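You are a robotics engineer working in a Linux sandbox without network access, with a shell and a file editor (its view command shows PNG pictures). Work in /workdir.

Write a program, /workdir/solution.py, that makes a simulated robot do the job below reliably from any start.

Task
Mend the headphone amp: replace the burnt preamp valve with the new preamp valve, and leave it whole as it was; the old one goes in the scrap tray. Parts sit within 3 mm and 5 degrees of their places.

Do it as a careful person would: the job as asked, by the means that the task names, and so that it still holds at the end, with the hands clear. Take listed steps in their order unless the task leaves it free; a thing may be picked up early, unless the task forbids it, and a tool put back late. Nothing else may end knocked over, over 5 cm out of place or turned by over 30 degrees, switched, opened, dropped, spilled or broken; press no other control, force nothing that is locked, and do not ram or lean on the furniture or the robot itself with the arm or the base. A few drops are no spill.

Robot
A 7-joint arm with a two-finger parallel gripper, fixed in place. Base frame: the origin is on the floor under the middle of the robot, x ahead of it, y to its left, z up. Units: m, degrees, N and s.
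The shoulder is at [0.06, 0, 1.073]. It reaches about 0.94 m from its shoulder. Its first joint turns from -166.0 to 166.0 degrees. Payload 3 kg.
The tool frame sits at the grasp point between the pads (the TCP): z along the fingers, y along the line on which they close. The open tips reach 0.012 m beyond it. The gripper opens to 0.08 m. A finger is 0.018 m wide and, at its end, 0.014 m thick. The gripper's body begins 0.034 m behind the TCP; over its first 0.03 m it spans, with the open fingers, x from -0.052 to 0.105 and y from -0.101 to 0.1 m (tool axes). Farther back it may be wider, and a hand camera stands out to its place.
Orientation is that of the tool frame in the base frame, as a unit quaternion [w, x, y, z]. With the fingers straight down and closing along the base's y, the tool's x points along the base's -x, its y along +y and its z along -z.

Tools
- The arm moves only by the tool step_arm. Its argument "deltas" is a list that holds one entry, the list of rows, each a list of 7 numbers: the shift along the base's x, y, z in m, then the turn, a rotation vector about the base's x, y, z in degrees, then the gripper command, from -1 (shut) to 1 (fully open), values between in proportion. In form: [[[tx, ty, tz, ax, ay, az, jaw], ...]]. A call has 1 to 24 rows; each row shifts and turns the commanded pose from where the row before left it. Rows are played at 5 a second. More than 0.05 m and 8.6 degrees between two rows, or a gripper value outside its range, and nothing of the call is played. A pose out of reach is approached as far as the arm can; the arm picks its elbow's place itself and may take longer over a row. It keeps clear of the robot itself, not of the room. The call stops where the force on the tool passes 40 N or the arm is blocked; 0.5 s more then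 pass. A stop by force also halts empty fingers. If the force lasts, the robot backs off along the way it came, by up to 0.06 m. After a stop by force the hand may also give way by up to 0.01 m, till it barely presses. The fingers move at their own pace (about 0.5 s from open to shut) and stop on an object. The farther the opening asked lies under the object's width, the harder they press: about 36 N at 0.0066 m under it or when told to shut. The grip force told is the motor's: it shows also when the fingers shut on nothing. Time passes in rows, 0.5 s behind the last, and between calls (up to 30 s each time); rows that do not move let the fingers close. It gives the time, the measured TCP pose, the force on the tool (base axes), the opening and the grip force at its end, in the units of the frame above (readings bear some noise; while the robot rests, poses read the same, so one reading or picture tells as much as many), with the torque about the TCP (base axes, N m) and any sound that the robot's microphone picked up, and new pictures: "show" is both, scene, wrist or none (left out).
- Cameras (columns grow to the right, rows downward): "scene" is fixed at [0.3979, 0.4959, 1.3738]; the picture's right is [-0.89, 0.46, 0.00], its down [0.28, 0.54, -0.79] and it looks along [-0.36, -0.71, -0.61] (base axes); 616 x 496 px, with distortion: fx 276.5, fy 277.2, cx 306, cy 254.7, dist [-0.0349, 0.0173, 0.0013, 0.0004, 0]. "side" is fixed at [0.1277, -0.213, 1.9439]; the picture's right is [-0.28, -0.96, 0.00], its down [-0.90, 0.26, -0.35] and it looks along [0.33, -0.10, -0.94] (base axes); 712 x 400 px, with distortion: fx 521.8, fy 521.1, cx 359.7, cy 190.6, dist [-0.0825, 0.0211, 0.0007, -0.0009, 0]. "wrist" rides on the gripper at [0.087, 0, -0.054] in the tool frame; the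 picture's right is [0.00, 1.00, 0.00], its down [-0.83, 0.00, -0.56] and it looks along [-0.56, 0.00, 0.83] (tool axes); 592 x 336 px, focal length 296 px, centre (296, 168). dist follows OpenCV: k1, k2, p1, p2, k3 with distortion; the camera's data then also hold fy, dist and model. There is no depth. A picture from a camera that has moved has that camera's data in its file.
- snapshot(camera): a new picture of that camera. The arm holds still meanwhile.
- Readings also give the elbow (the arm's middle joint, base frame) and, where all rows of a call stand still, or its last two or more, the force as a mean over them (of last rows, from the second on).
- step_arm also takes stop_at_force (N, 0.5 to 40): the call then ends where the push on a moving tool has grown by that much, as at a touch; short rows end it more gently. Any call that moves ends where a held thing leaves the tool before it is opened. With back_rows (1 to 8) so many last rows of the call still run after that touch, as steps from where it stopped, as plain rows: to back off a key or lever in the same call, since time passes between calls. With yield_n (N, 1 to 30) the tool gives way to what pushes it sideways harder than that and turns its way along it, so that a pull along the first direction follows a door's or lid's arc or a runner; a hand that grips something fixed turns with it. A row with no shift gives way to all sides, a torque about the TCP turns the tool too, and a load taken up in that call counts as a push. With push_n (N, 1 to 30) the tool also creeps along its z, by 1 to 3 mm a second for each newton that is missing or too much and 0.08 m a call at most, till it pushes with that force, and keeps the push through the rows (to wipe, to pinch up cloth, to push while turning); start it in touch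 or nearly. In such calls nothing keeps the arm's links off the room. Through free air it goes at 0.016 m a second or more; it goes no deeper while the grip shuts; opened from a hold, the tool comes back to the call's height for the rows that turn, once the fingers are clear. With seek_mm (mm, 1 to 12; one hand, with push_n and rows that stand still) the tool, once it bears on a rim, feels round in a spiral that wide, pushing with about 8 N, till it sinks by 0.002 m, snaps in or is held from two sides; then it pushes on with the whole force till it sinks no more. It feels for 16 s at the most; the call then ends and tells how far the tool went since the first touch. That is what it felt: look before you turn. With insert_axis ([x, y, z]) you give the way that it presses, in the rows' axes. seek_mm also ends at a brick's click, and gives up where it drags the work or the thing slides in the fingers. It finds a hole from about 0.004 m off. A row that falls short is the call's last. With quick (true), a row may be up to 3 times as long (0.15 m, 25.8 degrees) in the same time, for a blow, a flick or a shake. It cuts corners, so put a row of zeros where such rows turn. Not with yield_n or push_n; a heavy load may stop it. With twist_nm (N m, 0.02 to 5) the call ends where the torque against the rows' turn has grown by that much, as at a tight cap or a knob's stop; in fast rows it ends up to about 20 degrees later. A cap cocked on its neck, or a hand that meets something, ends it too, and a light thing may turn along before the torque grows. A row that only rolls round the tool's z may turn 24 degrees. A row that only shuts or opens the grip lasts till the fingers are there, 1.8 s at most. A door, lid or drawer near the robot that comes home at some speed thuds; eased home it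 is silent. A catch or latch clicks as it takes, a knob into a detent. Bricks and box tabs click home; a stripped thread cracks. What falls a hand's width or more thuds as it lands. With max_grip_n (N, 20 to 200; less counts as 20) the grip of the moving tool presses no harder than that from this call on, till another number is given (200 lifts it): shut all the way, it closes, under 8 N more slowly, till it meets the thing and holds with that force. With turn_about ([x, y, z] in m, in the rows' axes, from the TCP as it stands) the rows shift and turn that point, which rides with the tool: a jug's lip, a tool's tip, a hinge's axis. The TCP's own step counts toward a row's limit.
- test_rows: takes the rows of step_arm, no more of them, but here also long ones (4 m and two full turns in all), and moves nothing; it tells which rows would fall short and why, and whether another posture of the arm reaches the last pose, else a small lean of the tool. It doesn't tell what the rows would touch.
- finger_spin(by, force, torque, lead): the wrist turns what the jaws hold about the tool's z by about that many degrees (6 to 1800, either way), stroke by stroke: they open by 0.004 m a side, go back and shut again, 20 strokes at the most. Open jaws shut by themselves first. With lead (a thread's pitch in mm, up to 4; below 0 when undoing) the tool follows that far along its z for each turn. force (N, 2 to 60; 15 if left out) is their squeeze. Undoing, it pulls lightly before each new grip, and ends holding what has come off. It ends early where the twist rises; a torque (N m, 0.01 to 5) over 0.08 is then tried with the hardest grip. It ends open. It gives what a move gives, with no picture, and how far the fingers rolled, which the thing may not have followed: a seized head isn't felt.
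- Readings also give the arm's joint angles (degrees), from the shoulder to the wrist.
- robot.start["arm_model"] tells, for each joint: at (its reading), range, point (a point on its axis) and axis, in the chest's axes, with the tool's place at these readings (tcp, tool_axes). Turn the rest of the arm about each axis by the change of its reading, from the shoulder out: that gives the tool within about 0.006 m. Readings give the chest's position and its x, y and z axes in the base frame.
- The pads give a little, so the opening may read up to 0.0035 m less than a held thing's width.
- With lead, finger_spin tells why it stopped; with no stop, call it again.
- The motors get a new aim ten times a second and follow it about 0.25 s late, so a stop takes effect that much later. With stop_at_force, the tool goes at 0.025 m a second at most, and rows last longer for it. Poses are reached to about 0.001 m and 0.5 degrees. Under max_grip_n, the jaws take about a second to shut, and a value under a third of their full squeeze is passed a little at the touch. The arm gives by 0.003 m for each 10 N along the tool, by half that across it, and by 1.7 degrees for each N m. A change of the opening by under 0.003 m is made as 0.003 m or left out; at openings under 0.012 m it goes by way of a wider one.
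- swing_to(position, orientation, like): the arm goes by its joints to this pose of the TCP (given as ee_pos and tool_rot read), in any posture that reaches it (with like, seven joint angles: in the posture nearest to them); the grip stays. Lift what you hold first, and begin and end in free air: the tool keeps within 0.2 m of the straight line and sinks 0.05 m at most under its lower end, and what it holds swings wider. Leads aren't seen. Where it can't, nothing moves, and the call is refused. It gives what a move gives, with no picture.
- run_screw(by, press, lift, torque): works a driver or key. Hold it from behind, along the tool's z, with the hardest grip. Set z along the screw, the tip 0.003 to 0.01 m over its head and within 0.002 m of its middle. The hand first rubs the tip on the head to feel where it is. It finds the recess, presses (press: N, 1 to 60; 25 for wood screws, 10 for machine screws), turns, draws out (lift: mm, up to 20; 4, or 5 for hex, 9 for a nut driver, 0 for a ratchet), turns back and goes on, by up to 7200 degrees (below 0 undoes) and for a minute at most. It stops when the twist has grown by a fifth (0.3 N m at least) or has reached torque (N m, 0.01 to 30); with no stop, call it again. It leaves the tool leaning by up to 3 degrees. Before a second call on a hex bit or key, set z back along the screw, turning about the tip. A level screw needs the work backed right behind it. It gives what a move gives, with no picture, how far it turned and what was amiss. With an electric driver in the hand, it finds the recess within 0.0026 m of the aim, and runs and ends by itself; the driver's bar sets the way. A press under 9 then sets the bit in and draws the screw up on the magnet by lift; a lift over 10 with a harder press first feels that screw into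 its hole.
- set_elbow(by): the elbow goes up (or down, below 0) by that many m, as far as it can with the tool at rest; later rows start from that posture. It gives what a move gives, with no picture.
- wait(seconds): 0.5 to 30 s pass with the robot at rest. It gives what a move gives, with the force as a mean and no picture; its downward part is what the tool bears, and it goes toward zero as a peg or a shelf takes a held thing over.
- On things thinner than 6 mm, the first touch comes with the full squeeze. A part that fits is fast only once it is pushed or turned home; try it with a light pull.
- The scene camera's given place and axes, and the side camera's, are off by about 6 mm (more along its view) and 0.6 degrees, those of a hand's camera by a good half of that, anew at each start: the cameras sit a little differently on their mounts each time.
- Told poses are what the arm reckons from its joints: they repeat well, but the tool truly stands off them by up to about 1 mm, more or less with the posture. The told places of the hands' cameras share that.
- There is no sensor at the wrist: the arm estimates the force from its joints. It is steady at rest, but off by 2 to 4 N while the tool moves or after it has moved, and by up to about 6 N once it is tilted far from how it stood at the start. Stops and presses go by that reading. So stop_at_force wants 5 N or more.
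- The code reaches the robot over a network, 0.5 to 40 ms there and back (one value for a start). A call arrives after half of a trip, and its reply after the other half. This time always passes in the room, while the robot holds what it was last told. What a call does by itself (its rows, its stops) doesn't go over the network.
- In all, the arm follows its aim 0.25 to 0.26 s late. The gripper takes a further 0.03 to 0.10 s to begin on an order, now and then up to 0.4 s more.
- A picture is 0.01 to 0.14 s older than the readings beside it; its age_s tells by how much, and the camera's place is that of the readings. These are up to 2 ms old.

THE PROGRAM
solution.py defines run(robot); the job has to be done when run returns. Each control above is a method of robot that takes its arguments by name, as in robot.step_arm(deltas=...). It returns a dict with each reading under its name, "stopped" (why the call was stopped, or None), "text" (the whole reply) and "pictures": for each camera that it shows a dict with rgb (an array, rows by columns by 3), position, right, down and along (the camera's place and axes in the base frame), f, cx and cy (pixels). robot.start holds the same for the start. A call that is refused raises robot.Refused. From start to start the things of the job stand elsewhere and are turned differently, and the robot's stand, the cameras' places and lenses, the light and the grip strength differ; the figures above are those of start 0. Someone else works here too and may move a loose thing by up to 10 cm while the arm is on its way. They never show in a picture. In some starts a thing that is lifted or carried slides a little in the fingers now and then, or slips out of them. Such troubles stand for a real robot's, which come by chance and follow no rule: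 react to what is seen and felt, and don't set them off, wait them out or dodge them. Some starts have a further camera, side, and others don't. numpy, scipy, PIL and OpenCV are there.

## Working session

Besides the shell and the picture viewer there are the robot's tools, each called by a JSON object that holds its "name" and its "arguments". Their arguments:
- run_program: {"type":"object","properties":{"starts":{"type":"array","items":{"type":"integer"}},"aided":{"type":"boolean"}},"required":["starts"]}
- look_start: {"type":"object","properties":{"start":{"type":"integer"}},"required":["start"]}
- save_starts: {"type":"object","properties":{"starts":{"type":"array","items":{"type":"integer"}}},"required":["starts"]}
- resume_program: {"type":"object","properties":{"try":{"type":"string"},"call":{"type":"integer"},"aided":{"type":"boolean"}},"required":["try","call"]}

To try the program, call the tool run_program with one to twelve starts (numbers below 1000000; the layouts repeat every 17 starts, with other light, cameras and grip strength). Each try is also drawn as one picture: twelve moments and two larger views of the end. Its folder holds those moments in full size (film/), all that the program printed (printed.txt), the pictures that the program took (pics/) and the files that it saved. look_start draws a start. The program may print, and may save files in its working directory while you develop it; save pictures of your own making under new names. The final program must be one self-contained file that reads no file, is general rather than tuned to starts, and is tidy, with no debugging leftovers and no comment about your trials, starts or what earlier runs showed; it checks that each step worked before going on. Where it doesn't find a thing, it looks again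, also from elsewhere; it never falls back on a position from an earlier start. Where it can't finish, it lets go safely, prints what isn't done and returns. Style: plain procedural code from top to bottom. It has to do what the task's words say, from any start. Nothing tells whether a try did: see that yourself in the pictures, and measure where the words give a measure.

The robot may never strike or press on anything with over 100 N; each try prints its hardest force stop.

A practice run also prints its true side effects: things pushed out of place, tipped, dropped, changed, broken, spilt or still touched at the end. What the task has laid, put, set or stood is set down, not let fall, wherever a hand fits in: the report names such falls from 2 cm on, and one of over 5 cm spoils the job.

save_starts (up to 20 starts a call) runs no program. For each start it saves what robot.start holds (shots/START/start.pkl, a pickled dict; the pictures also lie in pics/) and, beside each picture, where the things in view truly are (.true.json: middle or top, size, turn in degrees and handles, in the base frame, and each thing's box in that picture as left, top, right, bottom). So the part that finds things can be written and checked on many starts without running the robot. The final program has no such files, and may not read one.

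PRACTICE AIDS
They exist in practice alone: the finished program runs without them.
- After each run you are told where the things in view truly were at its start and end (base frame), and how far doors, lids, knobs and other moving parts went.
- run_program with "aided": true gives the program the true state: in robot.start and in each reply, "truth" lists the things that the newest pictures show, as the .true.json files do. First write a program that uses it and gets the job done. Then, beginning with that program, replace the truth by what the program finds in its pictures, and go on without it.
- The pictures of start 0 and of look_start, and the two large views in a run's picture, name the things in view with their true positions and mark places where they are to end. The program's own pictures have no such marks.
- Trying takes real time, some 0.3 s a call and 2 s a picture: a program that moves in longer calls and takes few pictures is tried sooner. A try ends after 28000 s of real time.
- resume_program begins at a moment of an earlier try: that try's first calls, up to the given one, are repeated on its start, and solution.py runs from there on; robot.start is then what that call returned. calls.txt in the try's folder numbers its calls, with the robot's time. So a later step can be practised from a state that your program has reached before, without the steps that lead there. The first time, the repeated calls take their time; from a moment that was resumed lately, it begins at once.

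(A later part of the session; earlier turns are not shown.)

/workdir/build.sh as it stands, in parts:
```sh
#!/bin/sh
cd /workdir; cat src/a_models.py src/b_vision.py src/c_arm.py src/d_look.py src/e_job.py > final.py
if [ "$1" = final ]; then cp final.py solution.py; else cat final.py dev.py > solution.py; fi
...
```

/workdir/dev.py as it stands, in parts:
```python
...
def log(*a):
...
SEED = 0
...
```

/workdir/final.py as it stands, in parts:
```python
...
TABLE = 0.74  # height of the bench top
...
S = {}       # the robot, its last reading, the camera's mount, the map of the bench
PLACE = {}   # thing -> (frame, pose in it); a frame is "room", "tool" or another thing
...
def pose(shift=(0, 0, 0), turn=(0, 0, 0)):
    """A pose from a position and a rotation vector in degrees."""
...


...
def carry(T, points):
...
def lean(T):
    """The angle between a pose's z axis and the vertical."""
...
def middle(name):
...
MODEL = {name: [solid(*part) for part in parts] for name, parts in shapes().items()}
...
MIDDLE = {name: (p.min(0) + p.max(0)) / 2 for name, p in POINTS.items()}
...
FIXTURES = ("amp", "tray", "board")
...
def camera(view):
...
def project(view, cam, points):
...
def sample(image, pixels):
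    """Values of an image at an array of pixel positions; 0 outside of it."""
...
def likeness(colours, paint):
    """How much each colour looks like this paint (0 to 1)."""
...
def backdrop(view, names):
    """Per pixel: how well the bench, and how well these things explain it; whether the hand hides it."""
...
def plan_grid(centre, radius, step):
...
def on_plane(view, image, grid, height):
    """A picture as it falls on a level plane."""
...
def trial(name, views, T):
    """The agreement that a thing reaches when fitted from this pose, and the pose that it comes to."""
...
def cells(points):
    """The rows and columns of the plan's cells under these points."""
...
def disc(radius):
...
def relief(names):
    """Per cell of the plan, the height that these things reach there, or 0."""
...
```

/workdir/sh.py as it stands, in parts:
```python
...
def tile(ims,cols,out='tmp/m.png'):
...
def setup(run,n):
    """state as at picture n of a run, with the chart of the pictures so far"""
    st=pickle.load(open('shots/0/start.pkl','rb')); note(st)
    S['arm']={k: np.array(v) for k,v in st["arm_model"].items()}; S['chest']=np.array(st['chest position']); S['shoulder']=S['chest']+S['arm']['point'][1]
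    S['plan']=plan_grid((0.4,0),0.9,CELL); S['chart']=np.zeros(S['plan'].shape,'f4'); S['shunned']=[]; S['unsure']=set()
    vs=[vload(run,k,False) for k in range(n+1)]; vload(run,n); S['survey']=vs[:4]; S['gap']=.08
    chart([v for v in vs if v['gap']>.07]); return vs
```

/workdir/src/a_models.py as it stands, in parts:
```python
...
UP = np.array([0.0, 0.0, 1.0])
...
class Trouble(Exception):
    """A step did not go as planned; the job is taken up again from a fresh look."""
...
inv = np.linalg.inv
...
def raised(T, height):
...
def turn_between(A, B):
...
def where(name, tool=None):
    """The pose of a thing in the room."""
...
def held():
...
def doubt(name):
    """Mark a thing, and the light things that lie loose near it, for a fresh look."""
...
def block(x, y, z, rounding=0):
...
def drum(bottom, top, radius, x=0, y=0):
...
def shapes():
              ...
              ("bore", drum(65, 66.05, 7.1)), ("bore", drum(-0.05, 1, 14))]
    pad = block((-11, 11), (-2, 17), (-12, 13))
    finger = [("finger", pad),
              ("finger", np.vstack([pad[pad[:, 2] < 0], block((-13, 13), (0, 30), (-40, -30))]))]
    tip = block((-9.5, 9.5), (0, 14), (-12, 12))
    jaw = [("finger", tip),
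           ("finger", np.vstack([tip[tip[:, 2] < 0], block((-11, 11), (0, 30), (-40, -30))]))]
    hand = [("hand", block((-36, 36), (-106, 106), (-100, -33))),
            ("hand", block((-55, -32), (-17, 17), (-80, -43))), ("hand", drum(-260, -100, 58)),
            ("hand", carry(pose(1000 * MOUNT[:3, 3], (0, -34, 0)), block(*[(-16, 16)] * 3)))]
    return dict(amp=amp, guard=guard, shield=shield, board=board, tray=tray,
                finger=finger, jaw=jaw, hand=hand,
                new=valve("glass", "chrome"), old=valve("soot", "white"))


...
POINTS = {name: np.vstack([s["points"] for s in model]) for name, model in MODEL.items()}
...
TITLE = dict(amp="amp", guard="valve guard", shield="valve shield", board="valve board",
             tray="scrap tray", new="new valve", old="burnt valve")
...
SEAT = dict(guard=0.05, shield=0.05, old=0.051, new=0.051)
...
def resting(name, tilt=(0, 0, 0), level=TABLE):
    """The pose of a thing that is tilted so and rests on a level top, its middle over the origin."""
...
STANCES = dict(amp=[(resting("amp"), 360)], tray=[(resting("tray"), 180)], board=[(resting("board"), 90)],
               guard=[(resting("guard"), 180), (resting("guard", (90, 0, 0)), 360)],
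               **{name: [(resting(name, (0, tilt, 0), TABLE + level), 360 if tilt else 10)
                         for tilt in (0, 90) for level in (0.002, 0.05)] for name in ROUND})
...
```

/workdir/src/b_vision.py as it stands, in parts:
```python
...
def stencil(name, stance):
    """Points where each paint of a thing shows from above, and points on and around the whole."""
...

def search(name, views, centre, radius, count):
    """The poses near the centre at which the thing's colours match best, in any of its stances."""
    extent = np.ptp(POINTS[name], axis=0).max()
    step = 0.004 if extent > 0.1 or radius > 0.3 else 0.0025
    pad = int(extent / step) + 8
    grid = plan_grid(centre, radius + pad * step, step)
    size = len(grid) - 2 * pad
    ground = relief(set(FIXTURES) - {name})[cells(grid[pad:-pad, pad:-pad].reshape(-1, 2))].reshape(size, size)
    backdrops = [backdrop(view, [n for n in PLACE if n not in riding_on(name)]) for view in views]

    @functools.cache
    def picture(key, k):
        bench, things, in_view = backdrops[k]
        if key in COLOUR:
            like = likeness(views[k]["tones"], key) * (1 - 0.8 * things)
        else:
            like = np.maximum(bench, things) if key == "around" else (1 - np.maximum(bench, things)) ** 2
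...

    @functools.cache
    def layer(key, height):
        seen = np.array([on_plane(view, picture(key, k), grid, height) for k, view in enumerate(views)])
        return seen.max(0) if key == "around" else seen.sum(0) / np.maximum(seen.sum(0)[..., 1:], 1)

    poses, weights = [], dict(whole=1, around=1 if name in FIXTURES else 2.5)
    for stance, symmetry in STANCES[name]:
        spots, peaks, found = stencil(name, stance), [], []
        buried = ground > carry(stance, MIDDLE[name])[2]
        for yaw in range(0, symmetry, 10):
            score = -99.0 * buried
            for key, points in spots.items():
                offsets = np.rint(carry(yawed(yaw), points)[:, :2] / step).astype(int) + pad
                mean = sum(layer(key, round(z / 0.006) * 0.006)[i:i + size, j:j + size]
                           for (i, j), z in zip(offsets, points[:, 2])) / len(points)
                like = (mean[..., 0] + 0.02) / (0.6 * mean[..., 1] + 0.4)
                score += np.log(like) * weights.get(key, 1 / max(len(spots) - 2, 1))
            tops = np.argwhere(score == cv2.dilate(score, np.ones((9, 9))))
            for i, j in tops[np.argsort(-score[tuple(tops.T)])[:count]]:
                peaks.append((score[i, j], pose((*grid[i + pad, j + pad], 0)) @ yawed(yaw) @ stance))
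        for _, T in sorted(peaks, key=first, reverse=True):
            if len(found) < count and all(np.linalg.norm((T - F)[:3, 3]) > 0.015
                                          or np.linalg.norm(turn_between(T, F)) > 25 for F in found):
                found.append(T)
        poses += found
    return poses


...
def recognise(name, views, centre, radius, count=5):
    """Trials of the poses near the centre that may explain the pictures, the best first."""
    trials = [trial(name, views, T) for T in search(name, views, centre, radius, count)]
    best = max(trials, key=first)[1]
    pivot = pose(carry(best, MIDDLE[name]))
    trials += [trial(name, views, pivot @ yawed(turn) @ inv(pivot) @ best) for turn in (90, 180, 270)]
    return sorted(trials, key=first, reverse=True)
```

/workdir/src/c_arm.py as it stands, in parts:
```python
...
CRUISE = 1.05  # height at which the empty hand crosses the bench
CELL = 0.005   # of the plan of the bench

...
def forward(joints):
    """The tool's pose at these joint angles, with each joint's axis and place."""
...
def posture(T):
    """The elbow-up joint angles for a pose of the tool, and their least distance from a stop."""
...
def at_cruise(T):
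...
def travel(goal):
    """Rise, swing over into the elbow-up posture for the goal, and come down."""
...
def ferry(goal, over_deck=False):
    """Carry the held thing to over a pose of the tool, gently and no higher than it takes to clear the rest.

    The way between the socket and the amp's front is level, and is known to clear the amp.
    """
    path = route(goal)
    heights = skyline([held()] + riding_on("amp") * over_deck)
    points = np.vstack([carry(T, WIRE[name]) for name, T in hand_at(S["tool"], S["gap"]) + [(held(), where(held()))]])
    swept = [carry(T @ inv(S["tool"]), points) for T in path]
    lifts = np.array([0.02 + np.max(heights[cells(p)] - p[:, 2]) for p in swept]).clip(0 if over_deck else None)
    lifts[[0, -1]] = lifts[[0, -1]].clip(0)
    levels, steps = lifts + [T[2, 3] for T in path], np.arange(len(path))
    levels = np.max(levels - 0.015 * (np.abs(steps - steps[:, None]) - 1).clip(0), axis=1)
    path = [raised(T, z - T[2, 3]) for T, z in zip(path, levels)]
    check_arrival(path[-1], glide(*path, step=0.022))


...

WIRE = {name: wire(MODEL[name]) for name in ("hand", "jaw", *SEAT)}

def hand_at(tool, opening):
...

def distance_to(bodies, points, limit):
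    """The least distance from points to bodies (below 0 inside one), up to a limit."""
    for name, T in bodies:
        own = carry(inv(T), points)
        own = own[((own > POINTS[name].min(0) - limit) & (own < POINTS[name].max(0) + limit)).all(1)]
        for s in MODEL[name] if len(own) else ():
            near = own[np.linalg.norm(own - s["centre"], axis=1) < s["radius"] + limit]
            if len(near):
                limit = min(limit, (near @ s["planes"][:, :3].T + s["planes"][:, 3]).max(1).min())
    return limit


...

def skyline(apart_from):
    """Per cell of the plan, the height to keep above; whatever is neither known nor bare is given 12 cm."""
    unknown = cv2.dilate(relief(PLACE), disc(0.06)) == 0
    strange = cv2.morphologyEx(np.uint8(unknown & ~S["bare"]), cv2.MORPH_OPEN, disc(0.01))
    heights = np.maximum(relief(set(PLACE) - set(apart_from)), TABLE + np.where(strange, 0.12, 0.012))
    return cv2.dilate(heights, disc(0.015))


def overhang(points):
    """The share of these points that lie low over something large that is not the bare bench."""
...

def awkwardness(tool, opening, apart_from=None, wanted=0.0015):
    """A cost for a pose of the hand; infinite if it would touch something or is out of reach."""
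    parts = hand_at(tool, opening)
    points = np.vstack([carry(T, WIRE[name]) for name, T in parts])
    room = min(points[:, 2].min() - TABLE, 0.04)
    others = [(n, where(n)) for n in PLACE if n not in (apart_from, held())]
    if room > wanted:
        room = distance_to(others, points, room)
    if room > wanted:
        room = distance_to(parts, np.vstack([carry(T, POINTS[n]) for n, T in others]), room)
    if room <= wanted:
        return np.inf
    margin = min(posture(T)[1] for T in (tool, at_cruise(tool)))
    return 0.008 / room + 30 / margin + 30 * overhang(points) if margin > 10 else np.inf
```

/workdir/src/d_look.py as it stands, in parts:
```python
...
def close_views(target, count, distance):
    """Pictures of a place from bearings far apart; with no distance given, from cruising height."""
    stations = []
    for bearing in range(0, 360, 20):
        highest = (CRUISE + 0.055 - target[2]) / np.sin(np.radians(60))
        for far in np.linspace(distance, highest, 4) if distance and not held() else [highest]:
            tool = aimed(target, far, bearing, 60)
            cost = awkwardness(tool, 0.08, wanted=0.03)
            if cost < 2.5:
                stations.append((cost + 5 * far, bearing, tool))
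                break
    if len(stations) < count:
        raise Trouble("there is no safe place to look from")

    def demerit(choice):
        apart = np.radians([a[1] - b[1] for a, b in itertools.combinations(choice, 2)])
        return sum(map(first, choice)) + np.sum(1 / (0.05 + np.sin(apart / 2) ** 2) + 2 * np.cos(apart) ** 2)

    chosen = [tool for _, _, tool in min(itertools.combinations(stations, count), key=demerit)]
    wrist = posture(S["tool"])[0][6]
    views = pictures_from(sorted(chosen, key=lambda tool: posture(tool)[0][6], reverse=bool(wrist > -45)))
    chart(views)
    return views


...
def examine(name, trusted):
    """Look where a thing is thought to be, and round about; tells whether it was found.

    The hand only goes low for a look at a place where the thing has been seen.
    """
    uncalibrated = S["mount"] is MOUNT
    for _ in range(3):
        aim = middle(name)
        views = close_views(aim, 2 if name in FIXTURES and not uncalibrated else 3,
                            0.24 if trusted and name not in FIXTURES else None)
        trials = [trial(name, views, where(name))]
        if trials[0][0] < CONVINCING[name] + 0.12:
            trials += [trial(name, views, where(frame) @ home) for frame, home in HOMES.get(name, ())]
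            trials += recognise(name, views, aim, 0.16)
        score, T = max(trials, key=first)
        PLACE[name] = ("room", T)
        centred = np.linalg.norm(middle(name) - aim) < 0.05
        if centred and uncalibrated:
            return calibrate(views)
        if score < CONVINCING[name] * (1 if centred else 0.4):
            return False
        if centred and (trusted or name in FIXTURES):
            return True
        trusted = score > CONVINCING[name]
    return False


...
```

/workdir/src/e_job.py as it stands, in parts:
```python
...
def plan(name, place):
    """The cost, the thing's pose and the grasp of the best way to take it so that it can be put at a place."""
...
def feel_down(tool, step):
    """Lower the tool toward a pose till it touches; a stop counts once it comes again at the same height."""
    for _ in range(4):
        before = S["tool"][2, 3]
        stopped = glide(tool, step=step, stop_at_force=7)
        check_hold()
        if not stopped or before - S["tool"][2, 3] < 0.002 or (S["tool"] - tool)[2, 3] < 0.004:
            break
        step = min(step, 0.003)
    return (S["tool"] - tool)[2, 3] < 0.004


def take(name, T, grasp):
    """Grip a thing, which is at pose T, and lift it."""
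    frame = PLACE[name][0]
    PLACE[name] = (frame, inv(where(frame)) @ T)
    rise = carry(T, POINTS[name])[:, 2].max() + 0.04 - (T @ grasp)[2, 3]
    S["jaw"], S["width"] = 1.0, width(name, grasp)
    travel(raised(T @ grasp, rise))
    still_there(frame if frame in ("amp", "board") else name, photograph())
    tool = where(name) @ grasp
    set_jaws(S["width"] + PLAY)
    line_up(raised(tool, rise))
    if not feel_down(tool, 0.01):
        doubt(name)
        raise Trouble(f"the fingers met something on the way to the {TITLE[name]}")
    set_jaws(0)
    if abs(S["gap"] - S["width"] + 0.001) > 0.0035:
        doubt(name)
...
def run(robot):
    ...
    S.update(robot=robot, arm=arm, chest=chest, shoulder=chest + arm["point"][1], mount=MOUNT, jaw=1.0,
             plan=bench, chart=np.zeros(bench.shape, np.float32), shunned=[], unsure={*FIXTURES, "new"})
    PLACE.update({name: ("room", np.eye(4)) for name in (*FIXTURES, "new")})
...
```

View /workdir/tmp/m.png

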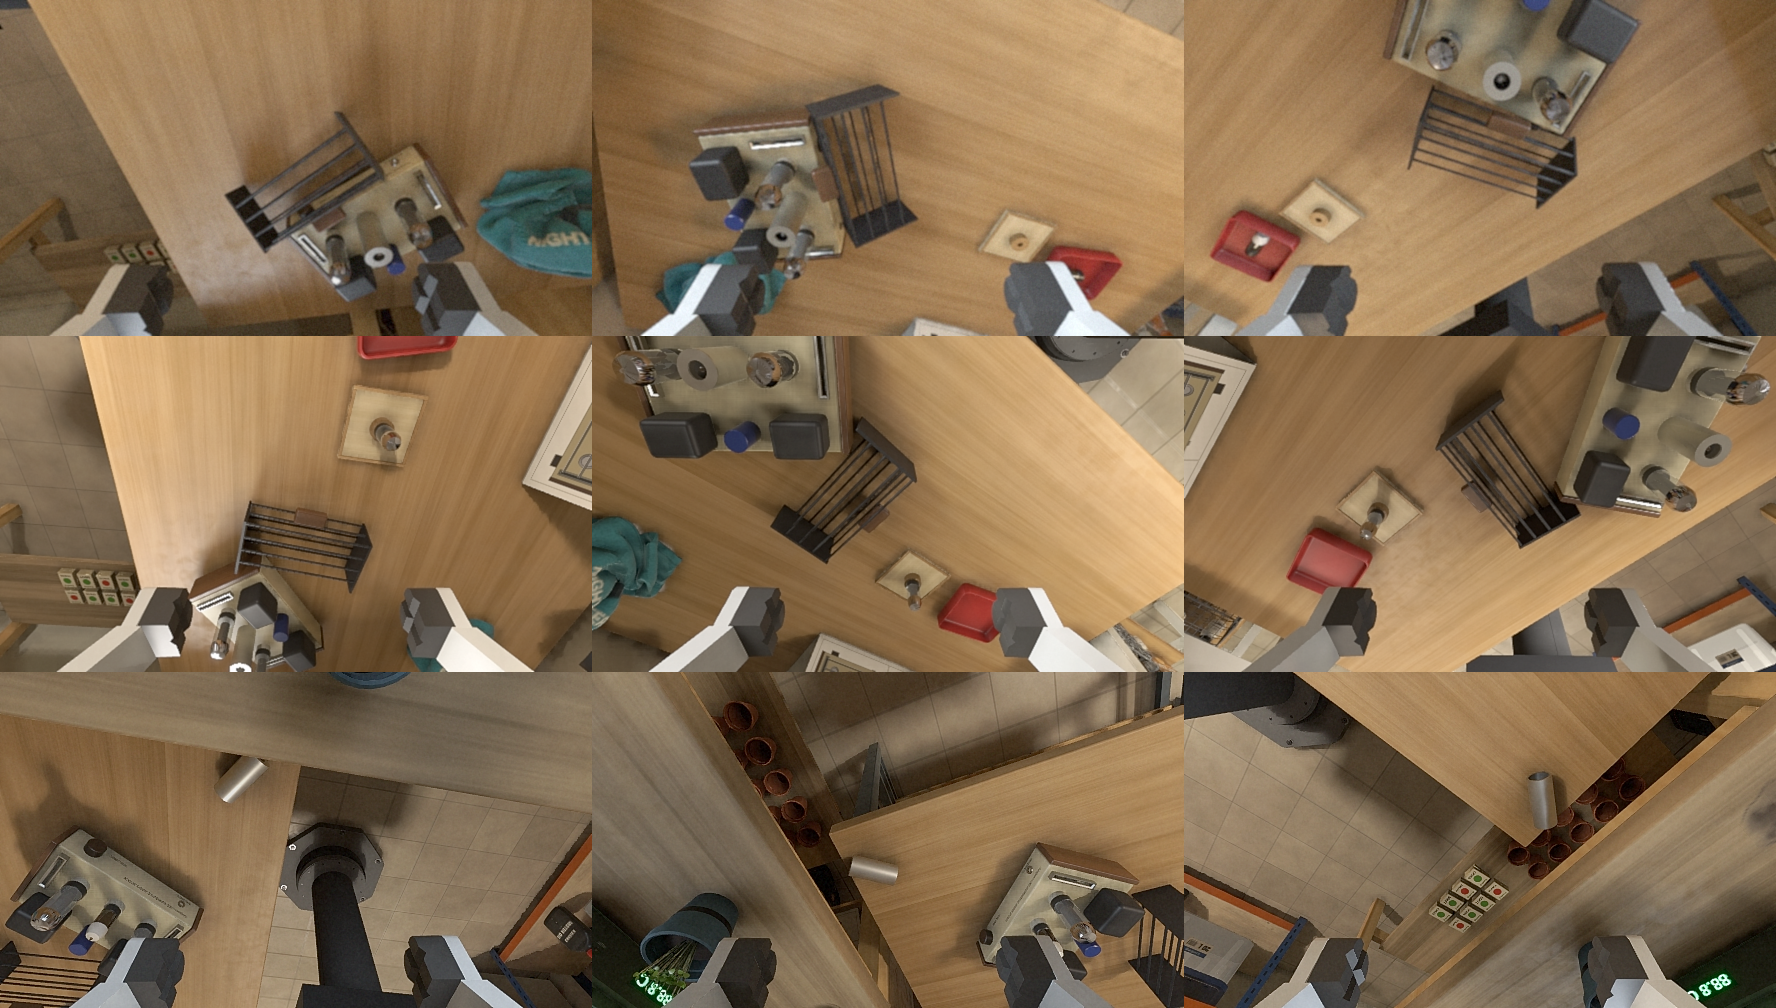

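```bash
cd /workdir && cat > t12.py <<'E'
exec(open('sh.py').read())
import time
def search_guard(views, centre, radius, count):
    bars = np.vstack([np.linspace(s["centre"] - (0.08, 0, 0), s["centre"] + (0.08, 0, 0), 7)
                      for s in MODEL["guard"] if np.ptp(s["points"][:, 0]) > 0.1])
    ends = np.array(list(itertools.product((-0.086, 0.086), (-0.024, 0, 0.024), (0.004, 0.032, 0.06, 0.088))))
    handle = np.array([(x, 0, 0.102) for x in (-0.015, 0, 0.015)])
    own = np.vstack([bars, ends, handle]) - MIDDLE["guard"]
    blacks = []
    for view in views:
        bench, things, in_view = backdrop(view, [n for n in PLACE if n != "guard"])
        black = (likeness(view["tones"], "black") + likeness(view["tones"], "handle") * HW).clip(0, 1) * (1 - bench)
        blacks.append(np.float32((black - 0.25) * (1 - things) * in_view))

    def merit(x, blur):
        turns = Rotation.from_euler("xyz", x[:, 3:], degrees=True).as_matrix()
        points = own @ turns.transpose(0, 2, 1) + x[:, None, :3]
        total = 0
        for view, black in zip(views, blacks):
            image = cv2.GaussianBlur(black, (0, 0), blur) - DOG * cv2.GaussianBlur(black, (0, 0), 3 * blur + 3)
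            total = total + sample(image, project(view, camera(view), points)).mean(1)
        return total - 20 * (TABLE - points[..., 2].min(1)).clip(0)

    rng = np.random.default_rng(0)
    grid = plan_grid(centre, radius, 0.01)
    dark = sum(on_plane(view, cv2.blur(black, (25, 25)), grid, TABLE + 0.04) for view, black in zip(views, [b.clip(0) for b in blacks])).ravel() ** 2 + 1e-9
    n = 20000
    x = np.c_[grid.reshape(-1, 2)[rng.choice(len(dark), n, p=dark / dark.sum())], TABLE + rng.uniform(0.025, 0.07, n),
              rng.uniform(-180, 180, n), rng.normal(0, 3, n), rng.uniform(0, 180, n)]
    for blur in (6, 5, 4, 3, 2.5, 2, 1.5, 1.5, 1, 1):
        x = x[np.argsort(-merit(x, blur))[:int(60 * blur)]] if len(x) > 60 * blur else x
        for _ in range(2):
            tries = x[:, None] + rng.normal(size=(len(x), 16, 6)) * (0.0012, 0.0012, 0.0012, 2.5, 0.6, 1) * blur * (np.arange(16) > 0)[:, None]
            x = tries[np.arange(len(x)), merit(tries.reshape(-1, 6), blur).reshape(len(x), -1).argmax(1)]
    m = merit(x, 1)
    found = []
    for p in x[np.argsort(-m)]:
        T = pose(p[:3], Rotation.from_euler("xyz", p[3:], degrees=True).as_rotvec(degrees=True)) @ pose(-MIDDLE["guard"])
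        if len(found) < count and all(np.linalg.norm((T - F)[:3, 3]) > 0.008 for F in found):
            found.append(T)
    return found
cases=[('runs/015_start4',(64,65,66)),('runs/015_start4',(67,68,69)),('runs/015_start4',(84,85,86)),('runs/015_start4',(70,71,72,73)),
 ('runs/015_start9',(35,36,37)),('runs/015_start9',(38,39,40)),('runs/015_start9',(45,46,47)),('runs/015_start9',(54,55,56)),('runs/015_start9',(41,42,43,44)),('runs/014_start6',(28,29,30))]
if __name__=='__main__':
  DOG=float(sys.argv[1]); HW=float(sys.argv[2])
  for run,ns in cases:
    vs=setup(run,ns[-1]); vs=[vs[n] for n in ns]
    tr=[t for v in vs for t in v['truth'] if t['name']=='valve guard'][0]
    t0=time.time()
    c,r=(middle('guard'),.25) if len(ns)==3 else (S["shoulder"] + (0.45, 0, 0), 0.8)
    Ts=search_guard(vs,c,r,5); t1=time.time()
    out=[]
    for T in Ts:
        e0=np.linalg.norm(carry(T,MIDDLE['guard'])-tr['centre'])*1000
        s,F=trial('guard',vs,T); out.append(f"{e0:.0f}>{np.linalg.norm(carry(F,MIDDLE['guard'])-tr['centre'])*1000:.0f}/{lean(F):.0f}:{s:.2f}")
    print(run[5:],ns[0],tr['tilt'],f'{t1-t0:.1f}s {time.time()-t1:.1f}s',*out)
E
(OMP_NUM_THREADS=1 python t12.py 0.5 0 > tmp/a.txt 2>&1 &  OMP_NUM_THREADS=1 python t12.py 0.9 0 > tmp/b.txt 2>&1; wait); cat tmp/a.txt tmp/b.txt
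```

```text
015_start4 64 64 1.4s 1.6s 87>86/32:0.07 100>102/79:0.08 128>124/160:0.00 98>92/173:0.09 125>123/160:0.00
015_start4 67 64 1.4s 1.6s 0>1/64:0.64 4>1/116:0.47 23>22/64:0.26 18>16/147:0.23 33>32/158:0.19
015_start4 84 64 1.4s 1.5s 2>1/64:0.64 10>9/151:0.20 10>16/154:0.25 20>14/152:0.23 2>1/116:0.48
015_start4 70 64 1.7s 0.7s 876>883/30:0.11 883>880/138:0.31 883>880/145:0.28 885>882/39:0.06 886>887/128:0.07
015_start9 35 90 1.4s 1.3s 161>157/79:0.00 166>173/100:0.09 163>162/78:0.12 163>170/178:0.00 169>169/93:0.00
015_start9 38 90 1.3s 1.6s 165>161/34:0.08 161>161/31:0.08 157>159/70:0.00 163>164/160:0.00 155>157/70:0.10
015_start9 45 90 1.4s 1.6s 167>172/157:0.00 167>163/38:0.07 165>168/155:0.00 171>165/40:0.07 162>166/170:0.00
015_start9 54 90 1.3s 1.5s 15>11/153:0.28 164>168/148:0.00 162>165/62:0.00 161>154/55:0.07 166>170/19:0.00
015_start9 41 90 1.7s 0.4s 782>784/134:0.47 776>773/43:0.16 771>773/144:0.41 785>785/144:0.38 776>774/29:0.17
014_start6 28 0 1.4s 1.9s 49>37/171:0.28 56>38/171:0.27 42>28/170:0.32 40>21/7:0.29 27>30/173:0.32
015_start4 64 64 1.3s 1.7s 2>1/64:0.63 6>7/161:0.28 2>1/116:0.51 21>22/64:0.26 28>29/12:0.27
015_start4 67 64 1.3s 1.5s 1>1/64:0.63 1>1/116:0.47 9>6/63:0.32 23>22/64:0.26 17>16/149:0.25
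015_start4 84 64 1.4s 1.5s 1>1/64:0.64 8>9/152:0.20 6>1/64:0.64 16>19/162:0.25 2>1/116:0.48
015_start4 70 64 1.7s 0.8s 875>883/31:0.10 870>875/34:0.11 881>889/27:0.10 866>877/39:0.06 876>881/29:0.10
015_start9 35 90 1.3s 1.2s 1>1/90:0.61 4>1/90:0.49 12>1/90:0.61 26>12/177:0.29 14>1/90:0.49
015_start9 38 90 1.3s 1.3s 3>1/90:0.60 2>1/89:0.47 11>14/104:0.25 10>1/90:0.60 25>24/67:0.22
015_start9 45 90 1.4s 1.2s 21>19/166:0.31 28>29/161:0.21 23>19/172:0.32 3>1/90:0.50 8>6/98:0.42
015_start9 54 90 1.3s 1.3s 1>1/90:0.52 23>0/90:0.60 14>14/90:0.29 9>0/90:0.60 34>19/168:0.21
015_start9 41 90 1.7s 0.5s 778>768/152:0.34 843>841/171:0.29 832>804/161:0.32 774>764/150:0.31 850>853/11:0.15
014_start6 28 0 1.3s 2.0s 49>32/170:0.28 30>28/174:0.33 57>38/171:0.29 41>28/172:0.27 37>29/85:0.24
```

```bash
cd /workdir && cat > t12.py <<'E'
exec(open('sh.py').read())
import time
def bench_area():
    known = S["bare"] | (relief(FIXTURES) > 0)
    return cv2.morphologyEx(np.uint8(known), cv2.MORPH_CLOSE, disc(0.03)) > 0
def search_guard(views, centre, radius, count):
    own = np.vstack([np.linspace(s["centre"] - (0.08, 0, 0), s["centre"] + (0.08, 0, 0), 7)
                     for s in MODEL["guard"] if np.ptp(s["points"][:, 0]) > 0.1]
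                    + list(itertools.product((-0.086, 0.086), (-0.024, 0, 0.024), (0.004, 0.032, 0.06, 0.088))))
    blacks = []
    for view in views:
        bench, things, in_view = backdrop(view, [n for n in PLACE if n != "guard"])
        blacks.append(np.float32(likeness(view["tones"], "black") * (1 - bench) * (1 - things) * in_view))

    def merit(x, blur):
        points = (own - MIDDLE["guard"]) @ Rotation.from_euler("xyz", x[:, 3:], degrees=True).as_matrix().transpose(0, 2, 1) + x[:, None, :3]
        lines = [cv2.GaussianBlur(black, (0, 0), blur) - DOG * cv2.GaussianBlur(black, (0, 0), 3 * blur + 3) for black in blacks]
        cover = [sample(image, project(view, camera(view), points)).mean(1) for view, image in zip(views, lines)]
        return np.sum(cover, 0) - 20 * (TABLE - points[..., 2].min(1)).clip(0)

    rng = np.random.default_rng(SEED)
    grid = plan_grid(centre, radius, 0.01)
    dark = sum(on_plane(view, cv2.blur(black, (25, 25)), grid, TABLE + 0.04) for view, black in zip(views, blacks)).ravel()
    spots = grid.reshape(-1, 2)
    odds = dark.clip(0, CL) ** 2 * bench_area()[cells(spots)] + 1e-9
    n = 30000
    x = np.c_[rng.choice(spots, n, p=odds / odds.sum()), TABLE + rng.uniform(0.025, 0.07, n),
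              rng.uniform(-180, 180, n), rng.normal(0, 3, n), rng.uniform(0, 180, n)]
    for blur in np.geomspace(B0, 1, 24):
        x = x[np.argsort(-merit(x, blur))[:int(100 * blur)]]
        tries = x[:, None] + rng.normal(size=(len(x), 16, 6)) * (0.0012, 0.0012, 0.0012, 2.5, 0.6, 1) * blur
        tries[:, 0], tries[:, 1] = x, x + (0, 0, 0, 180, 0, 0)
        x = tries[np.arange(len(x)), merit(tries.reshape(-1, 6), blur).reshape(len(x), -1).argmax(1)]
    m = merit(x, 1)
    found = []
    for p in x[np.argsort(-m)]:
        T = pose(p[:3], Rotation.from_euler("xyz", p[3:], degrees=True).as_rotvec(degrees=True)) @ pose(-MIDDLE["guard"])
        if len(found) < count and all(np.linalg.norm((T - F)[:3, 3]) > 0.012 for F in found):
            found.append(T)
    return found
cases=[('runs/015_start4',(64,65,66)),('runs/015_start4',(67,68,69)),('runs/015_start4',(84,85,86)),('runs/015_start4',(70,71,72,73)),('runs/015_start4',(80,81,82,83)),
 ('runs/015_start9',(35,36,37)),('runs/015_start9',(38,39,40)),('runs/015_start9',(45,46,47)),('runs/015_start9',(54,55,56)),('runs/015_start9',(41,42,43,44)),('runs/015_start9',(63,64,65,66)),('runs/014_start6',(28,29,30))]
if __name__=='__main__':
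  DOG=float(sys.argv[1]); B0=float(sys.argv[2]); CL=float(sys.argv[3]); SEED=0
  for run,ns in cases:
    vs=setup(run,ns[-1]); vs=[vs[n] for n in ns]
    tr=[t for v in vs for t in v['truth'] if t['name']=='valve guard'][0]
    t0=time.time()
    c,r=(middle('guard'),.25) if len(ns)==3 else (S["shoulder"] + (0.45, 0, 0), 0.8)
    Ts=search_guard(vs,c,r,5); t1=time.time()
    out=[]
    for T in Ts:
        e0=np.linalg.norm(carry(T,MIDDLE['guard'])-tr['centre'])*1000
        s,F=trial('guard',vs,T); out.append(f"{e0:.0f}>{np.linalg.norm(carry(F,MIDDLE['guard'])-tr['centre'])*1000:.0f}/{lean(F):.0f}:{s:.2f}")
    print(run[5:],ns[0],tr['tilt'],f'{t1-t0:.1f}s',*out)
E
(OMP_NUM_THREADS=1 python t12.py 1 4 0.6 > tmp/a.txt 2>&1 &  OMP_NUM_THREADS=1 python t12.py 0.9 3 0.4 > tmp/b.txt 2>&1; wait); cat tmp/a.txt; echo; cat tmp/b.txt
```

```text
015_start4 64 64 1.9s 2>1/64:0.63 6>8/162:0.22 26>30/162:0.24 11>6/160:0.24 29>25/64:0.35
015_start4 67 64 2.0s 1>1/64:0.64 3>2/116:0.34 32>29/64:0.31 29>24/64:0.38 23>22/64:0.26
015_start4 84 64 1.9s 1>1/64:0.64 8>10/151:0.20 23>19/161:0.24 29>24/158:0.21 16>22/159:0.23
015_start4 70 64 2.5s 885>905/153:0.00 877>896/147:0.09 872>885/33:0.07 871>882/151:0.07 880>889/27:0.10
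015_start4 80 64 2.5s 1>1/64:0.58 1>7/115:0.36 8>20/150:0.25 15>61/26:0.17 21>15/157:0.22
015_start9 35 90 2.0s 1>1/90:0.61 24>22/90:0.31 6>1/90:0.49 23>28/172:0.23 13>14/107:0.33
015_start9 38 90 2.0s 1>1/90:0.60 20>22/94:0.25 28>24/93:0.20 11>13/115:0.26 30>26/88:0.23
015_start9 45 90 2.0s 16>20/172:0.30 26>17/166:0.26 3>1/90:0.51 27>20/172:0.31 34>29/161:0.18
015_start9 54 90 2.0s 2>7/95:0.34 24>1/90:0.52 14>12/170:0.31 24>17/98:0.30 31>24/85:0.28
015_start9 41 90 2.5s 12>33/106:0.35 4>7/96:0.43 18>21/170:0.20 16>8/163:0.36 10>1/90:0.60
015_start9 63 90 2.5s 5>1/90:0.63 7>1/90:0.47 28>29/173:0.19 20>16/128:0.28 38>23/2:0.27
014_start6 28 0 1.9s 9>7/8:0.33 28>22/169:0.27 56>50/159:0.30 29>17/163:0.14 35>29/85:0.23

015_start4 64 64 1.7s 2>1/64:0.63 6>7/161:0.28 26>29/160:0.23 31>35/64:0.29 21>22/19:0.24
015_start4 67 64 1.7s 2>1/64:0.64 2>1/116:0.47 23>22/64:0.26 15>14/60:0.30 16>16/149:0.24
015_start4 84 64 1.7s 0>1/64:0.64 28>21/161:0.23 9>10/151:0.20 18>10/156:0.27 16>19/158:0.26
015_start4 70 64 2.2s 882>889/28:0.10 870>862/29:0.07 868>884/152:0.07 875>870/29:0.06 888>897/149:0.12
015_start4 80 64 2.2s 2>1/64:0.58 15>28/151:0.24 9>24/154:0.31 22>22/64:0.27 17>27/22:0.24
015_start9 35 90 1.8s 1>1/90:0.61 5>1/90:0.49 23>11/177:0.27 22>22/91:0.41 46>31/87:0.21
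015_start9 38 90 1.8s 2>1/90:0.60 21>23/91:0.32 11>14/104:0.25 24>23/90:0.42 24>15/66:0.25
015_start9 45 90 1.8s 16>20/168:0.29 28>15/164:0.25 27>23/165:0.19 5>6/98:0.42 28>29/77:0.23
015_start9 54 90 1.8s 2>1/90:0.50 26>25/94:0.24 32>19/172:0.26 32>18/96:0.27 31>33/88:0.22
015_start9 41 90 2.2s 21>51/166:0.25 4>7/96:0.42 20>14/177:0.29 21>16/106:0.35 40>33/106:0.38
015_start9 63 90 2.2s 6>1/90:0.63 22>12/174:0.26 18>13/117:0.29 16>1/90:0.63 32>29/173:0.20
014_start6 28 0 1.7s 28>28/165:0.28 29>28/174:0.33 51>39/165:0.31 35>28/83:0.26 48>52/139:0.28
```

```bash
cd /workdir && cp -r src src_bak15 && cat > tmp/ed.py <<'E'
def sub(f,a,b):
    s=open(f).read(); assert s.count(a)==1,(f,a,s.count(a)); open(f,'w').write(s.replace(a,b))
E
cat > tmp/e1.py <<'E'
exec(open('tmp/ed.py').read())
A,B,C,D,J=['src/'+x for x in ('a_models.py','b_vision.py','c_arm.py','d_look.py','e_job.py')]
sub(A,'''            ("hand", block((-55, -32), (-17, 17), (-80, -43))), ("hand", drum(-260, -100, 58)),
''','''            ("hand", block((-55, -32), (-17, 17), (-80, -43))),
            ("hand", block((-45, 45), (-94, 94), (-162, -100))), ("hand", drum(-295, -100, 58)),
''')
sub(A,"finger=finger, jaw=jaw, hand=hand,",'finger=finger, jaw=jaw, hand=hand, wrist=[("hand", drum(-135, 135, 58))],')
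sub(A,'''               guard=[(resting("guard"), 180), (resting("guard", (90, 0, 0)), 360)],
''','')
sub(B,'''def search(name, views, centre, radius, count):''','''def distinct(poses, count):
    """The first few of these poses that differ from each other."""
    found = []
    for T in poses:
        if len(found) < count and all(np.linalg.norm((T - F)[:3, 3]) > 0.015
                                      or np.linalg.norm(turn_between(T, F)) > 25 for F in found):
            found.append(T)
    return found


def search(name, views, centre, radius, count):''')
sub(B,'''    ground = relief(set(FIXTURES) - {name})[cells(grid[pad:-pad, pad:-pad].reshape(-1, 2))].reshape(size, size)
''','''    ground = relief(set(FIXTURES) - {name}) + (0 if name in FIXTURES else 9 * ~bench_top())
    ground = ground[cells(grid[pad:-pad, pad:-pad].reshape(-1, 2))].reshape(size, size)
''')
sub(B,"spots, peaks, found = stencil(name, stance), [], []","spots, peaks = stencil(name, stance), []")
sub(B,'''        for _, T in sorted(peaks, key=first, reverse=True):
            if len(found) < count and all(np.linalg.norm((T - F)[:3, 3]) > 0.015
                                          or np.linalg.norm(turn_between(T, F)) > 25 for F in found):
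                found.append(T)
        poses += found
    return poses
''','''        poses += distinct([T for _, T in sorted(peaks, key=first, reverse=True)], count)
    return poses


def search_bars(name, views, centre, radius, count):
    """The poses near the centre, tilted any way, in which the guard's bars lie on thin black lines."""
    bars = [np.linspace(s["centre"] - (0.08, 0, 0), s["centre"] + (0.08, 0, 0), 7)
            for s in MODEL[name] if np.ptp(s["points"][:, 0]) > 0.1]
    ends = list(itertools.product((-0.086, 0.086), (-0.024, 0, 0.024), (0.004, 0.032, 0.06, 0.088)))
    own = np.vstack(bars + ends) - MIDDLE[name]
    blacks = []
    for view in views:
        bench, things, in_view = backdrop(view, set(PLACE) - {name})
        blacks.append(np.float32(likeness(view["tones"], "black") * (1 - bench) * (1 - things) * in_view))

    def turns(x):
        return Rotation.from_euler("xyz", x[..., 3:], degrees=True)

    def merit(x, blur):
        axes = turns(x).as_matrix().transpose(0, 2, 1)
        points = own @ axes + x[:, None, :3]
        total = -20 * (TABLE - points[..., 2].min(1)).clip(0) - (axes[:, 2, 2] < -0.3)
        for view, black in zip(views, blacks):
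            lines = cv2.GaussianBlur(black, (0, 0), blur) - cv2.GaussianBlur(black, (0, 0), 3 * blur + 3)
            total += sample(lines, project(view, camera(view), points)).mean(1)
        return total

    grid = plan_grid(centre, radius, 0.01)
    dark = sum(on_plane(view, cv2.blur(black, (25, 25)), grid, TABLE + 0.04) for view, black in zip(views, blacks))
    spots = grid.reshape(-1, 2)
    odds = dark.ravel().clip(0, 0.6) ** 2 * bench_top()[cells(spots)] + 1e-9
    chance = np.random.default_rng(0)
    x = np.c_[chance.choice(spots, 30000, p=odds / odds.sum()),
              chance.uniform((TABLE + 0.025, -105, -4, 0), (TABLE + 0.07, 105, 4, 180), (30000, 4))]
    for blur in np.geomspace(4, 1, 24):
        x = x[np.argsort(-merit(x, blur))[:int(100 * blur)]]
        tries = x[:, None] + chance.normal(size=(len(x), 16, 6)) * (0.0012, 0.0012, 0.0012, 2.5, 0.6, 1) * blur
        tries[:, 0], tries[:, 1] = x, x + (0, 0, 0, 180, 0, 0)
        x = tries[np.arange(len(x)), merit(tries.reshape(-1, 6), blur).reshape(len(x), -1).argmax(1)]
    return distinct([pose(best[:3], turns(best).as_rotvec(degrees=True)) @ pose(-MIDDLE[name])
                     for best in x[np.argsort(-merit(x, 1))]], 2 * count)
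''')
sub(B,'''    trials = [trial(name, views, T) for T in search(name, views, centre, radius, count)]
''','''    poses = (search_bars if name == "guard" else search)(name, views, centre, radius, count)
    trials = [trial(name, views, T) for T in poses]
''')
sub(C,'for name in ("hand", "jaw", *SEAT)}','for name in ("wrist", "hand", "jaw", *SEAT)}')
sub(C,'''def distance_to(bodies''','''def wrist_at(tool):
    _, axes, points = forward(posture(tool)[0])
    return [("wrist", pose(points[5], Rotation.align_vectors(axes[5], UP)[0].as_rotvec(degrees=True)))]


def wires(bodies):
    return np.vstack([carry(T, WIRE[name]) for name, T in bodies])


def distance_to(bodies''')
sub(C,'''def skyline(apart_from):''','''def bench_top():
    """The cells of the plan that are known to lie on the bench."""
    return cv2.morphologyEx(np.uint8(S["bare"] | (relief(FIXTURES) > 0)), cv2.MORPH_CLOSE, disc(0.03)) > 0


def skyline(apart_from):''')
s=open(C).read(); i=s.index('def awkwardness')
open(C,'w').write(s[:i]+'''def room_around(parts, apart_from, wanted):
    """The least gap, up to 4 cm, from parts of the arm to bench and things; 0 if less than wanted."""
    points = wires(parts)
    others = [(n, where(n)) for n in PLACE if n not in (apart_from, held())]
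    room = min(points[:, 2].min() - TABLE, 0.04)
    if room > wanted:
        room = distance_to(others, points, room)
    if room > wanted:
        room = distance_to(parts, np.vstack([carry(T, POINTS[n]) for n, T in others]), room)
    return room * (room > wanted)


def awkwardness(tool, opening, apart_from=None, wanted=0.0015):
    """A cost for coming down to a pose of the hand; infinite if it would touch or is out of reach."""
    parts = hand_at(tool, opening)
    room = room_around(parts, apart_from, wanted)
    margin = min(posture(T)[1] for T in (tool, at_cruise(tool))) if room else 0
    way_down = [("hand", raised(tool, height)) for height in (0.02, 0.05)]
    if margin < 10 or not room_around(way_down + wrist_at(tool), apart_from, 0.005):
        return np.inf
    bumps = sum(np.linalg.norm((B - tool)[:2, 3]) < 0.02 and np.linalg.norm(turn_between(B, tool)) < 25
                for B in S["bumps"])
    return 0.008 / room + 30 / margin + 30 * overhang(wires(parts)) + 5 * bumps
''')
sub(C,'''    points = np.vstack([carry(T, WIRE[name]) for name, T in hand_at(S["tool"], S["gap"]) + [(held(), where(held()))]])
    swept = [carry(T @ inv(S["tool"]), points) for T in path]
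''','''    swept = [wires(wrist_at(T) + hand_at(T, S["gap"]) + [(held(), where(held(), T))]) for T in path]
''')
sub(D,'''        raise Trouble("there is no safe place to look from")
''','''        return []
''')
sub(D,'''    for _ in range(3):
        aim''','''    for _ in range(4):
        aim''')
sub(D,'''        trials = [trial(name, views, where(name))]
''','''        if not views:
            return False
        trials = [trial(name, views, where(name))]
''')
sub(D,"trials += recognise(name, views, aim, 0.16)","trials += recognise(name, views, aim, 0.16 if name in FIXTURES else 0.25)")
sub(J,'''    travel(raised(T @ grasp, rise))
''','''    travel(raised(T @ grasp, max(rise, SLOW_BELOW - (T @ grasp)[2, 3])))
    reach_for(name, raised(T @ grasp, rise))
''')
sub(J,'''    if not feel_down(tool, 0.01):
        doubt(name)
        raise Trouble(f"the fingers met something on the way to the {TITLE[name]}")
''','''    reach_for(name, tool)
''')
sub(J,'''def take(name, T, grasp):''','''def reach_for(name, tool):
    """Lower the empty hand gently; a pose at which it meets something is avoided from then on."""
    if not feel_down(tool, 0.01):
        S["bumps"].append(tool)
        doubt(name)
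        raise Trouble(f"the hand met something on the way to the {TITLE[name]}")


def take(name, T, grasp):''')
sub(J,"shunned=[], ","shunned=[], bumps=[], ")
sub(C,"CELL = 0.005   # of","SLOW_BELOW = 0.92  # height from which on it feels its way down\nCELL = 0.005   # of")
sub('sh.py',"S['shunned']=[];","S['shunned']=[]; S['bumps']=[];")
E
python tmp/e1.py && ./build.sh && cat > t13.py <<'E'
exec(open('sh.py').read())
import time
TN=dict(guard='valve guard', shield='valve shield', new='new preamp valve', old='burnt preamp valve')
cases=dict(guard=[('runs/015_start4',(64,65,66)),('runs/015_start4',(67,68,69)),('runs/015_start4',(70,71,72,73)),('runs/015_start4',(80,81,82,83)),
 ('runs/015_start9',(35,36,37)),('runs/015_start9',(38,39,40)),('runs/015_start9',(45,46,47)),('runs/015_start9',(54,55,56)),('runs/015_start9',(41,42,43,44)),('runs/015_start9',(63,64,65,66)),('runs/014_start6',(28,29,30))],
 shield=[('runs/015_start5',(26,27,28)),('runs/015_start5',(29,30,31)),('runs/015_start5',(35,36,37,38)),('runs/015_start4',(31,32,33)),('runs/015_start4',(51,52,53))])
name=sys.argv[1]
if name=='guard':
  import glob,re
  for d in sorted(glob.glob('runs/01[1-4]*')):
    for m in re.finditer(r'recognise guard \[([\d, ]+)\]',open(d+'/log.txt').read()):
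        if '014_start6' not in d: cases['guard'].append((d,eval(m[1])))
for run,ns in cases[name]:
    vs=setup(run,ns[-1]); vs=[vs[n] for n in ns]
    tr=[t for v in vs for t in v['truth'] if t['name']==TN[name]]
    if not tr: print(run,ns,'not in view'); continue
    tr=tr[0]
    t0=time.time()
    c,r=(middle(name),.25) if len(ns)==3 else (S["shoulder"] + (0.45, 0, 0), 0.8)
    res=recognise(name,vs,c,r,5 if len(ns)==3 else 8)
    out=[f"{np.linalg.norm(carry(F,MIDDLE[name])-tr['centre'])*1000:.0f}/{lean(F):.0f}:{s:.2f}" for s,F in res[:6]]
    PLACE[name]=('room',res[0][1]); t1=time.time(); p=plan(name,'aside')
    print(run[5:],ns[0],tr['tilt'],f'{t1-t0:.1f}s',*out,f'plan {p[0]:.1f} {time.time()-t1:.1f}s')
E
(OMP_NUM_THREADS=1 python t13.py guard > tmp/a.txt 2>&1 &  OMP_NUM_THREADS=1 python t13.py shield > tmp/b.txt 2>&1; OMP_NUM_THREADS=1 python t10.py 2>&1 | head -14 | tail -9 >> tmp/b.txt; wait); cat tmp/a.txt; echo; cat tmp/b.txt
```

```text
1365 final.py
015_start4 64 64 6.8s 1/64:0.63 29/64:0.35 20/70:0.27 22/64:0.26 22/19:0.24 58/64:0.24 plan inf 0.2s
015_start4 67 64 6.5s 1/64:0.64 16/95:0.31 14/60:0.30 14/91:0.26 14/59:0.26 49/64:0.25 plan inf 0.2s
015_start4 70 64 6.6s 2/64:0.54 15/31:0.28 14/62:0.27 934/14:0.13 889/28:0.10 893/33:0.10 plan inf 0.2s
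015_start4 80 64 7.0s 1/64:0.58 22/64:0.27 11/88:0.27 12/61:0.24 28/22:0.24 13/86:0.24 plan inf 0.2s
015_start9 35 90 5.9s 1/90:0.61 1/90:0.61 1/90:0.49 1/90:0.49 22/91:0.41 14/108:0.33 plan 5.5 0.4s
015_start9 38 90 6.0s 1/90:0.60 1/89:0.47 3/90:0.42 23/90:0.42 23/91:0.30 14/104:0.25 plan 5.5 0.4s
015_start9 45 90 6.1s 6/98:0.42 11/90:0.41 5/81:0.38 18/101:0.32 4/97:0.30 12/99:0.29 plan inf 0.2s
015_start9 54 90 6.3s 0/90:0.60 0/90:0.60 1/90:0.52 1/90:0.52 1/90:0.52 18/98:0.30 plan 5.5 0.5s
015_start9 41 90 6.7s 770/28:0.56 765/29:0.51 5/85:0.46 7/96:0.42 33/106:0.36 12/48:0.36 plan 2.1 0.6s
015_start9 63 90 8.2s 1/90:0.63 1/90:0.47 1/90:0.47 13/110:0.35 16/51:0.30 23/4:0.25 plan 5.5 0.4s
014_start6 28 0 8.5s 5/5:0.40 9/7:0.34 10/10:0.33 39/84:0.27 30/85:0.24 35/19:0.23 plan 2.1 0.7s
011_start0 43 0 7.6s 1/0:0.67 1/0:0.67 8/7:0.26 84/2:0.23 88/0:0.21 111/1:0.20 plan 1.5 0.4s
012_start11 38 0 7.6s 50/0:0.24 52/1:0.22 56/99:0.21 46/94:0.19 44/15:0.17 60/94:0.13 plan inf 0.2s
012_start13 37 0 8.1s 39/0:0.27 55/103:0.26 49/66:0.24 42/19:0.23 25/25:0.22 28/24:0.21 plan 2.3 0.6s
013_start14 52 0 7.1s 1/0:0.66 1/0:0.66 23/1:0.35 41/0:0.31 44/0:0.29 73/0:0.21 plan 3.4 0.6s
014_start4 24 0 7.0s 23/1:0.41 22/1:0.41 51/88:0.27 31/10:0.27 47/8:0.23 50/0:0.21 plan 3.3 0.4s
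014_start4 31 0 7.1s 29/1:0.32 41/1:0.28 25/4:0.26 57/98:0.23 47/1:0.22 49/100:0.20 plan 3.1 0.4s
014_start5 24 0 6.3s 1/0:0.63 1/0:0.63 30/0:0.38 52/0:0.27 24/8:0.23 14/9:0.23 plan 1.5 0.3s
014_start9 51 0 5.8s 1/0:0.65 1/0:0.64 1/0:0.64 20/0:0.44 26/0:0.41 13/1:0.32 plan 1.9 0.4s

015_start5 26 90 2.5s 60/178:0.26 60/177:0.24 90/178:0.23 91/178:0.21 140/178:0.21 78/2:0.20 plan inf 0.3s
015_start5 29 90 2.9s 108/1:0.27 108/1:0.26 107/1:0.26 107/2:0.26 103/10:0.26 141/91:0.18 plan 2.0 0.3s
015_start5 35 90 5.2s 1056/171:0.47 1057/169:0.46 727/11:0.36 530/173:0.36 1171/177:0.34 1059/176:0.34 plan inf 0.3s
015_start4 31 0 2.7s 9/85:0.27 157/171:0.19 321/177:0.18 298/7:0.17 286/176:0.16 299/3:0.14 plan inf 0.4s
015_start4 51 0 2.7s 0/0:0.74 0/0:0.73 0/0:0.73 0/0:0.73 366/162:0.34 316/178:0.23 plan 2.3 0.9s
 [-0.    0.97 -0.26 -0.18]
 [-1.   -0.   -0.    0.79]
 [ 0.    0.    0.    1.  ]] [ 0.48 -0.19  0.79]
[ 0.5  -0.18  0.75]
Traceback (most recent call last):
  File "/workdir/t10.py", line 9, in <module>
    c,T,g=plan('new','board'); tool=T@g
                                    ~^~
TypeError: unsupported operand type(s) for @: 'NoneType' and 'NoneType'
```

```bash
cd /workdir && cat > t14.py <<'E'
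exec(open('sh.py').read())
ims=[]
for run,n,p in (('runs/015_start4',33,(.552,-.362)),('runs/015_start5',28,(.33,-.619)),('runs/015_start9',37,(.668,.153))):
    vs=setup(run,n)
    im=np.dstack([bench_top()*120,S['bare']*200,(relief(FIXTURES)>0)*255]).astype('u1')
    i,j=cells(np.array([[*p,0]])); cv2.circle(im,(int(j[0]),int(i[0])),4,(255,255,255),1)
    ims.append(cv2.resize(im[60:300][::-1,::-1],None,fx=1.6,fy=1.6,interpolation=cv2.INTER_NEAREST))
tile(ims,3)
E
OMP_NUM_THREADS=1 python t14.py
```

```text
(no output)
```

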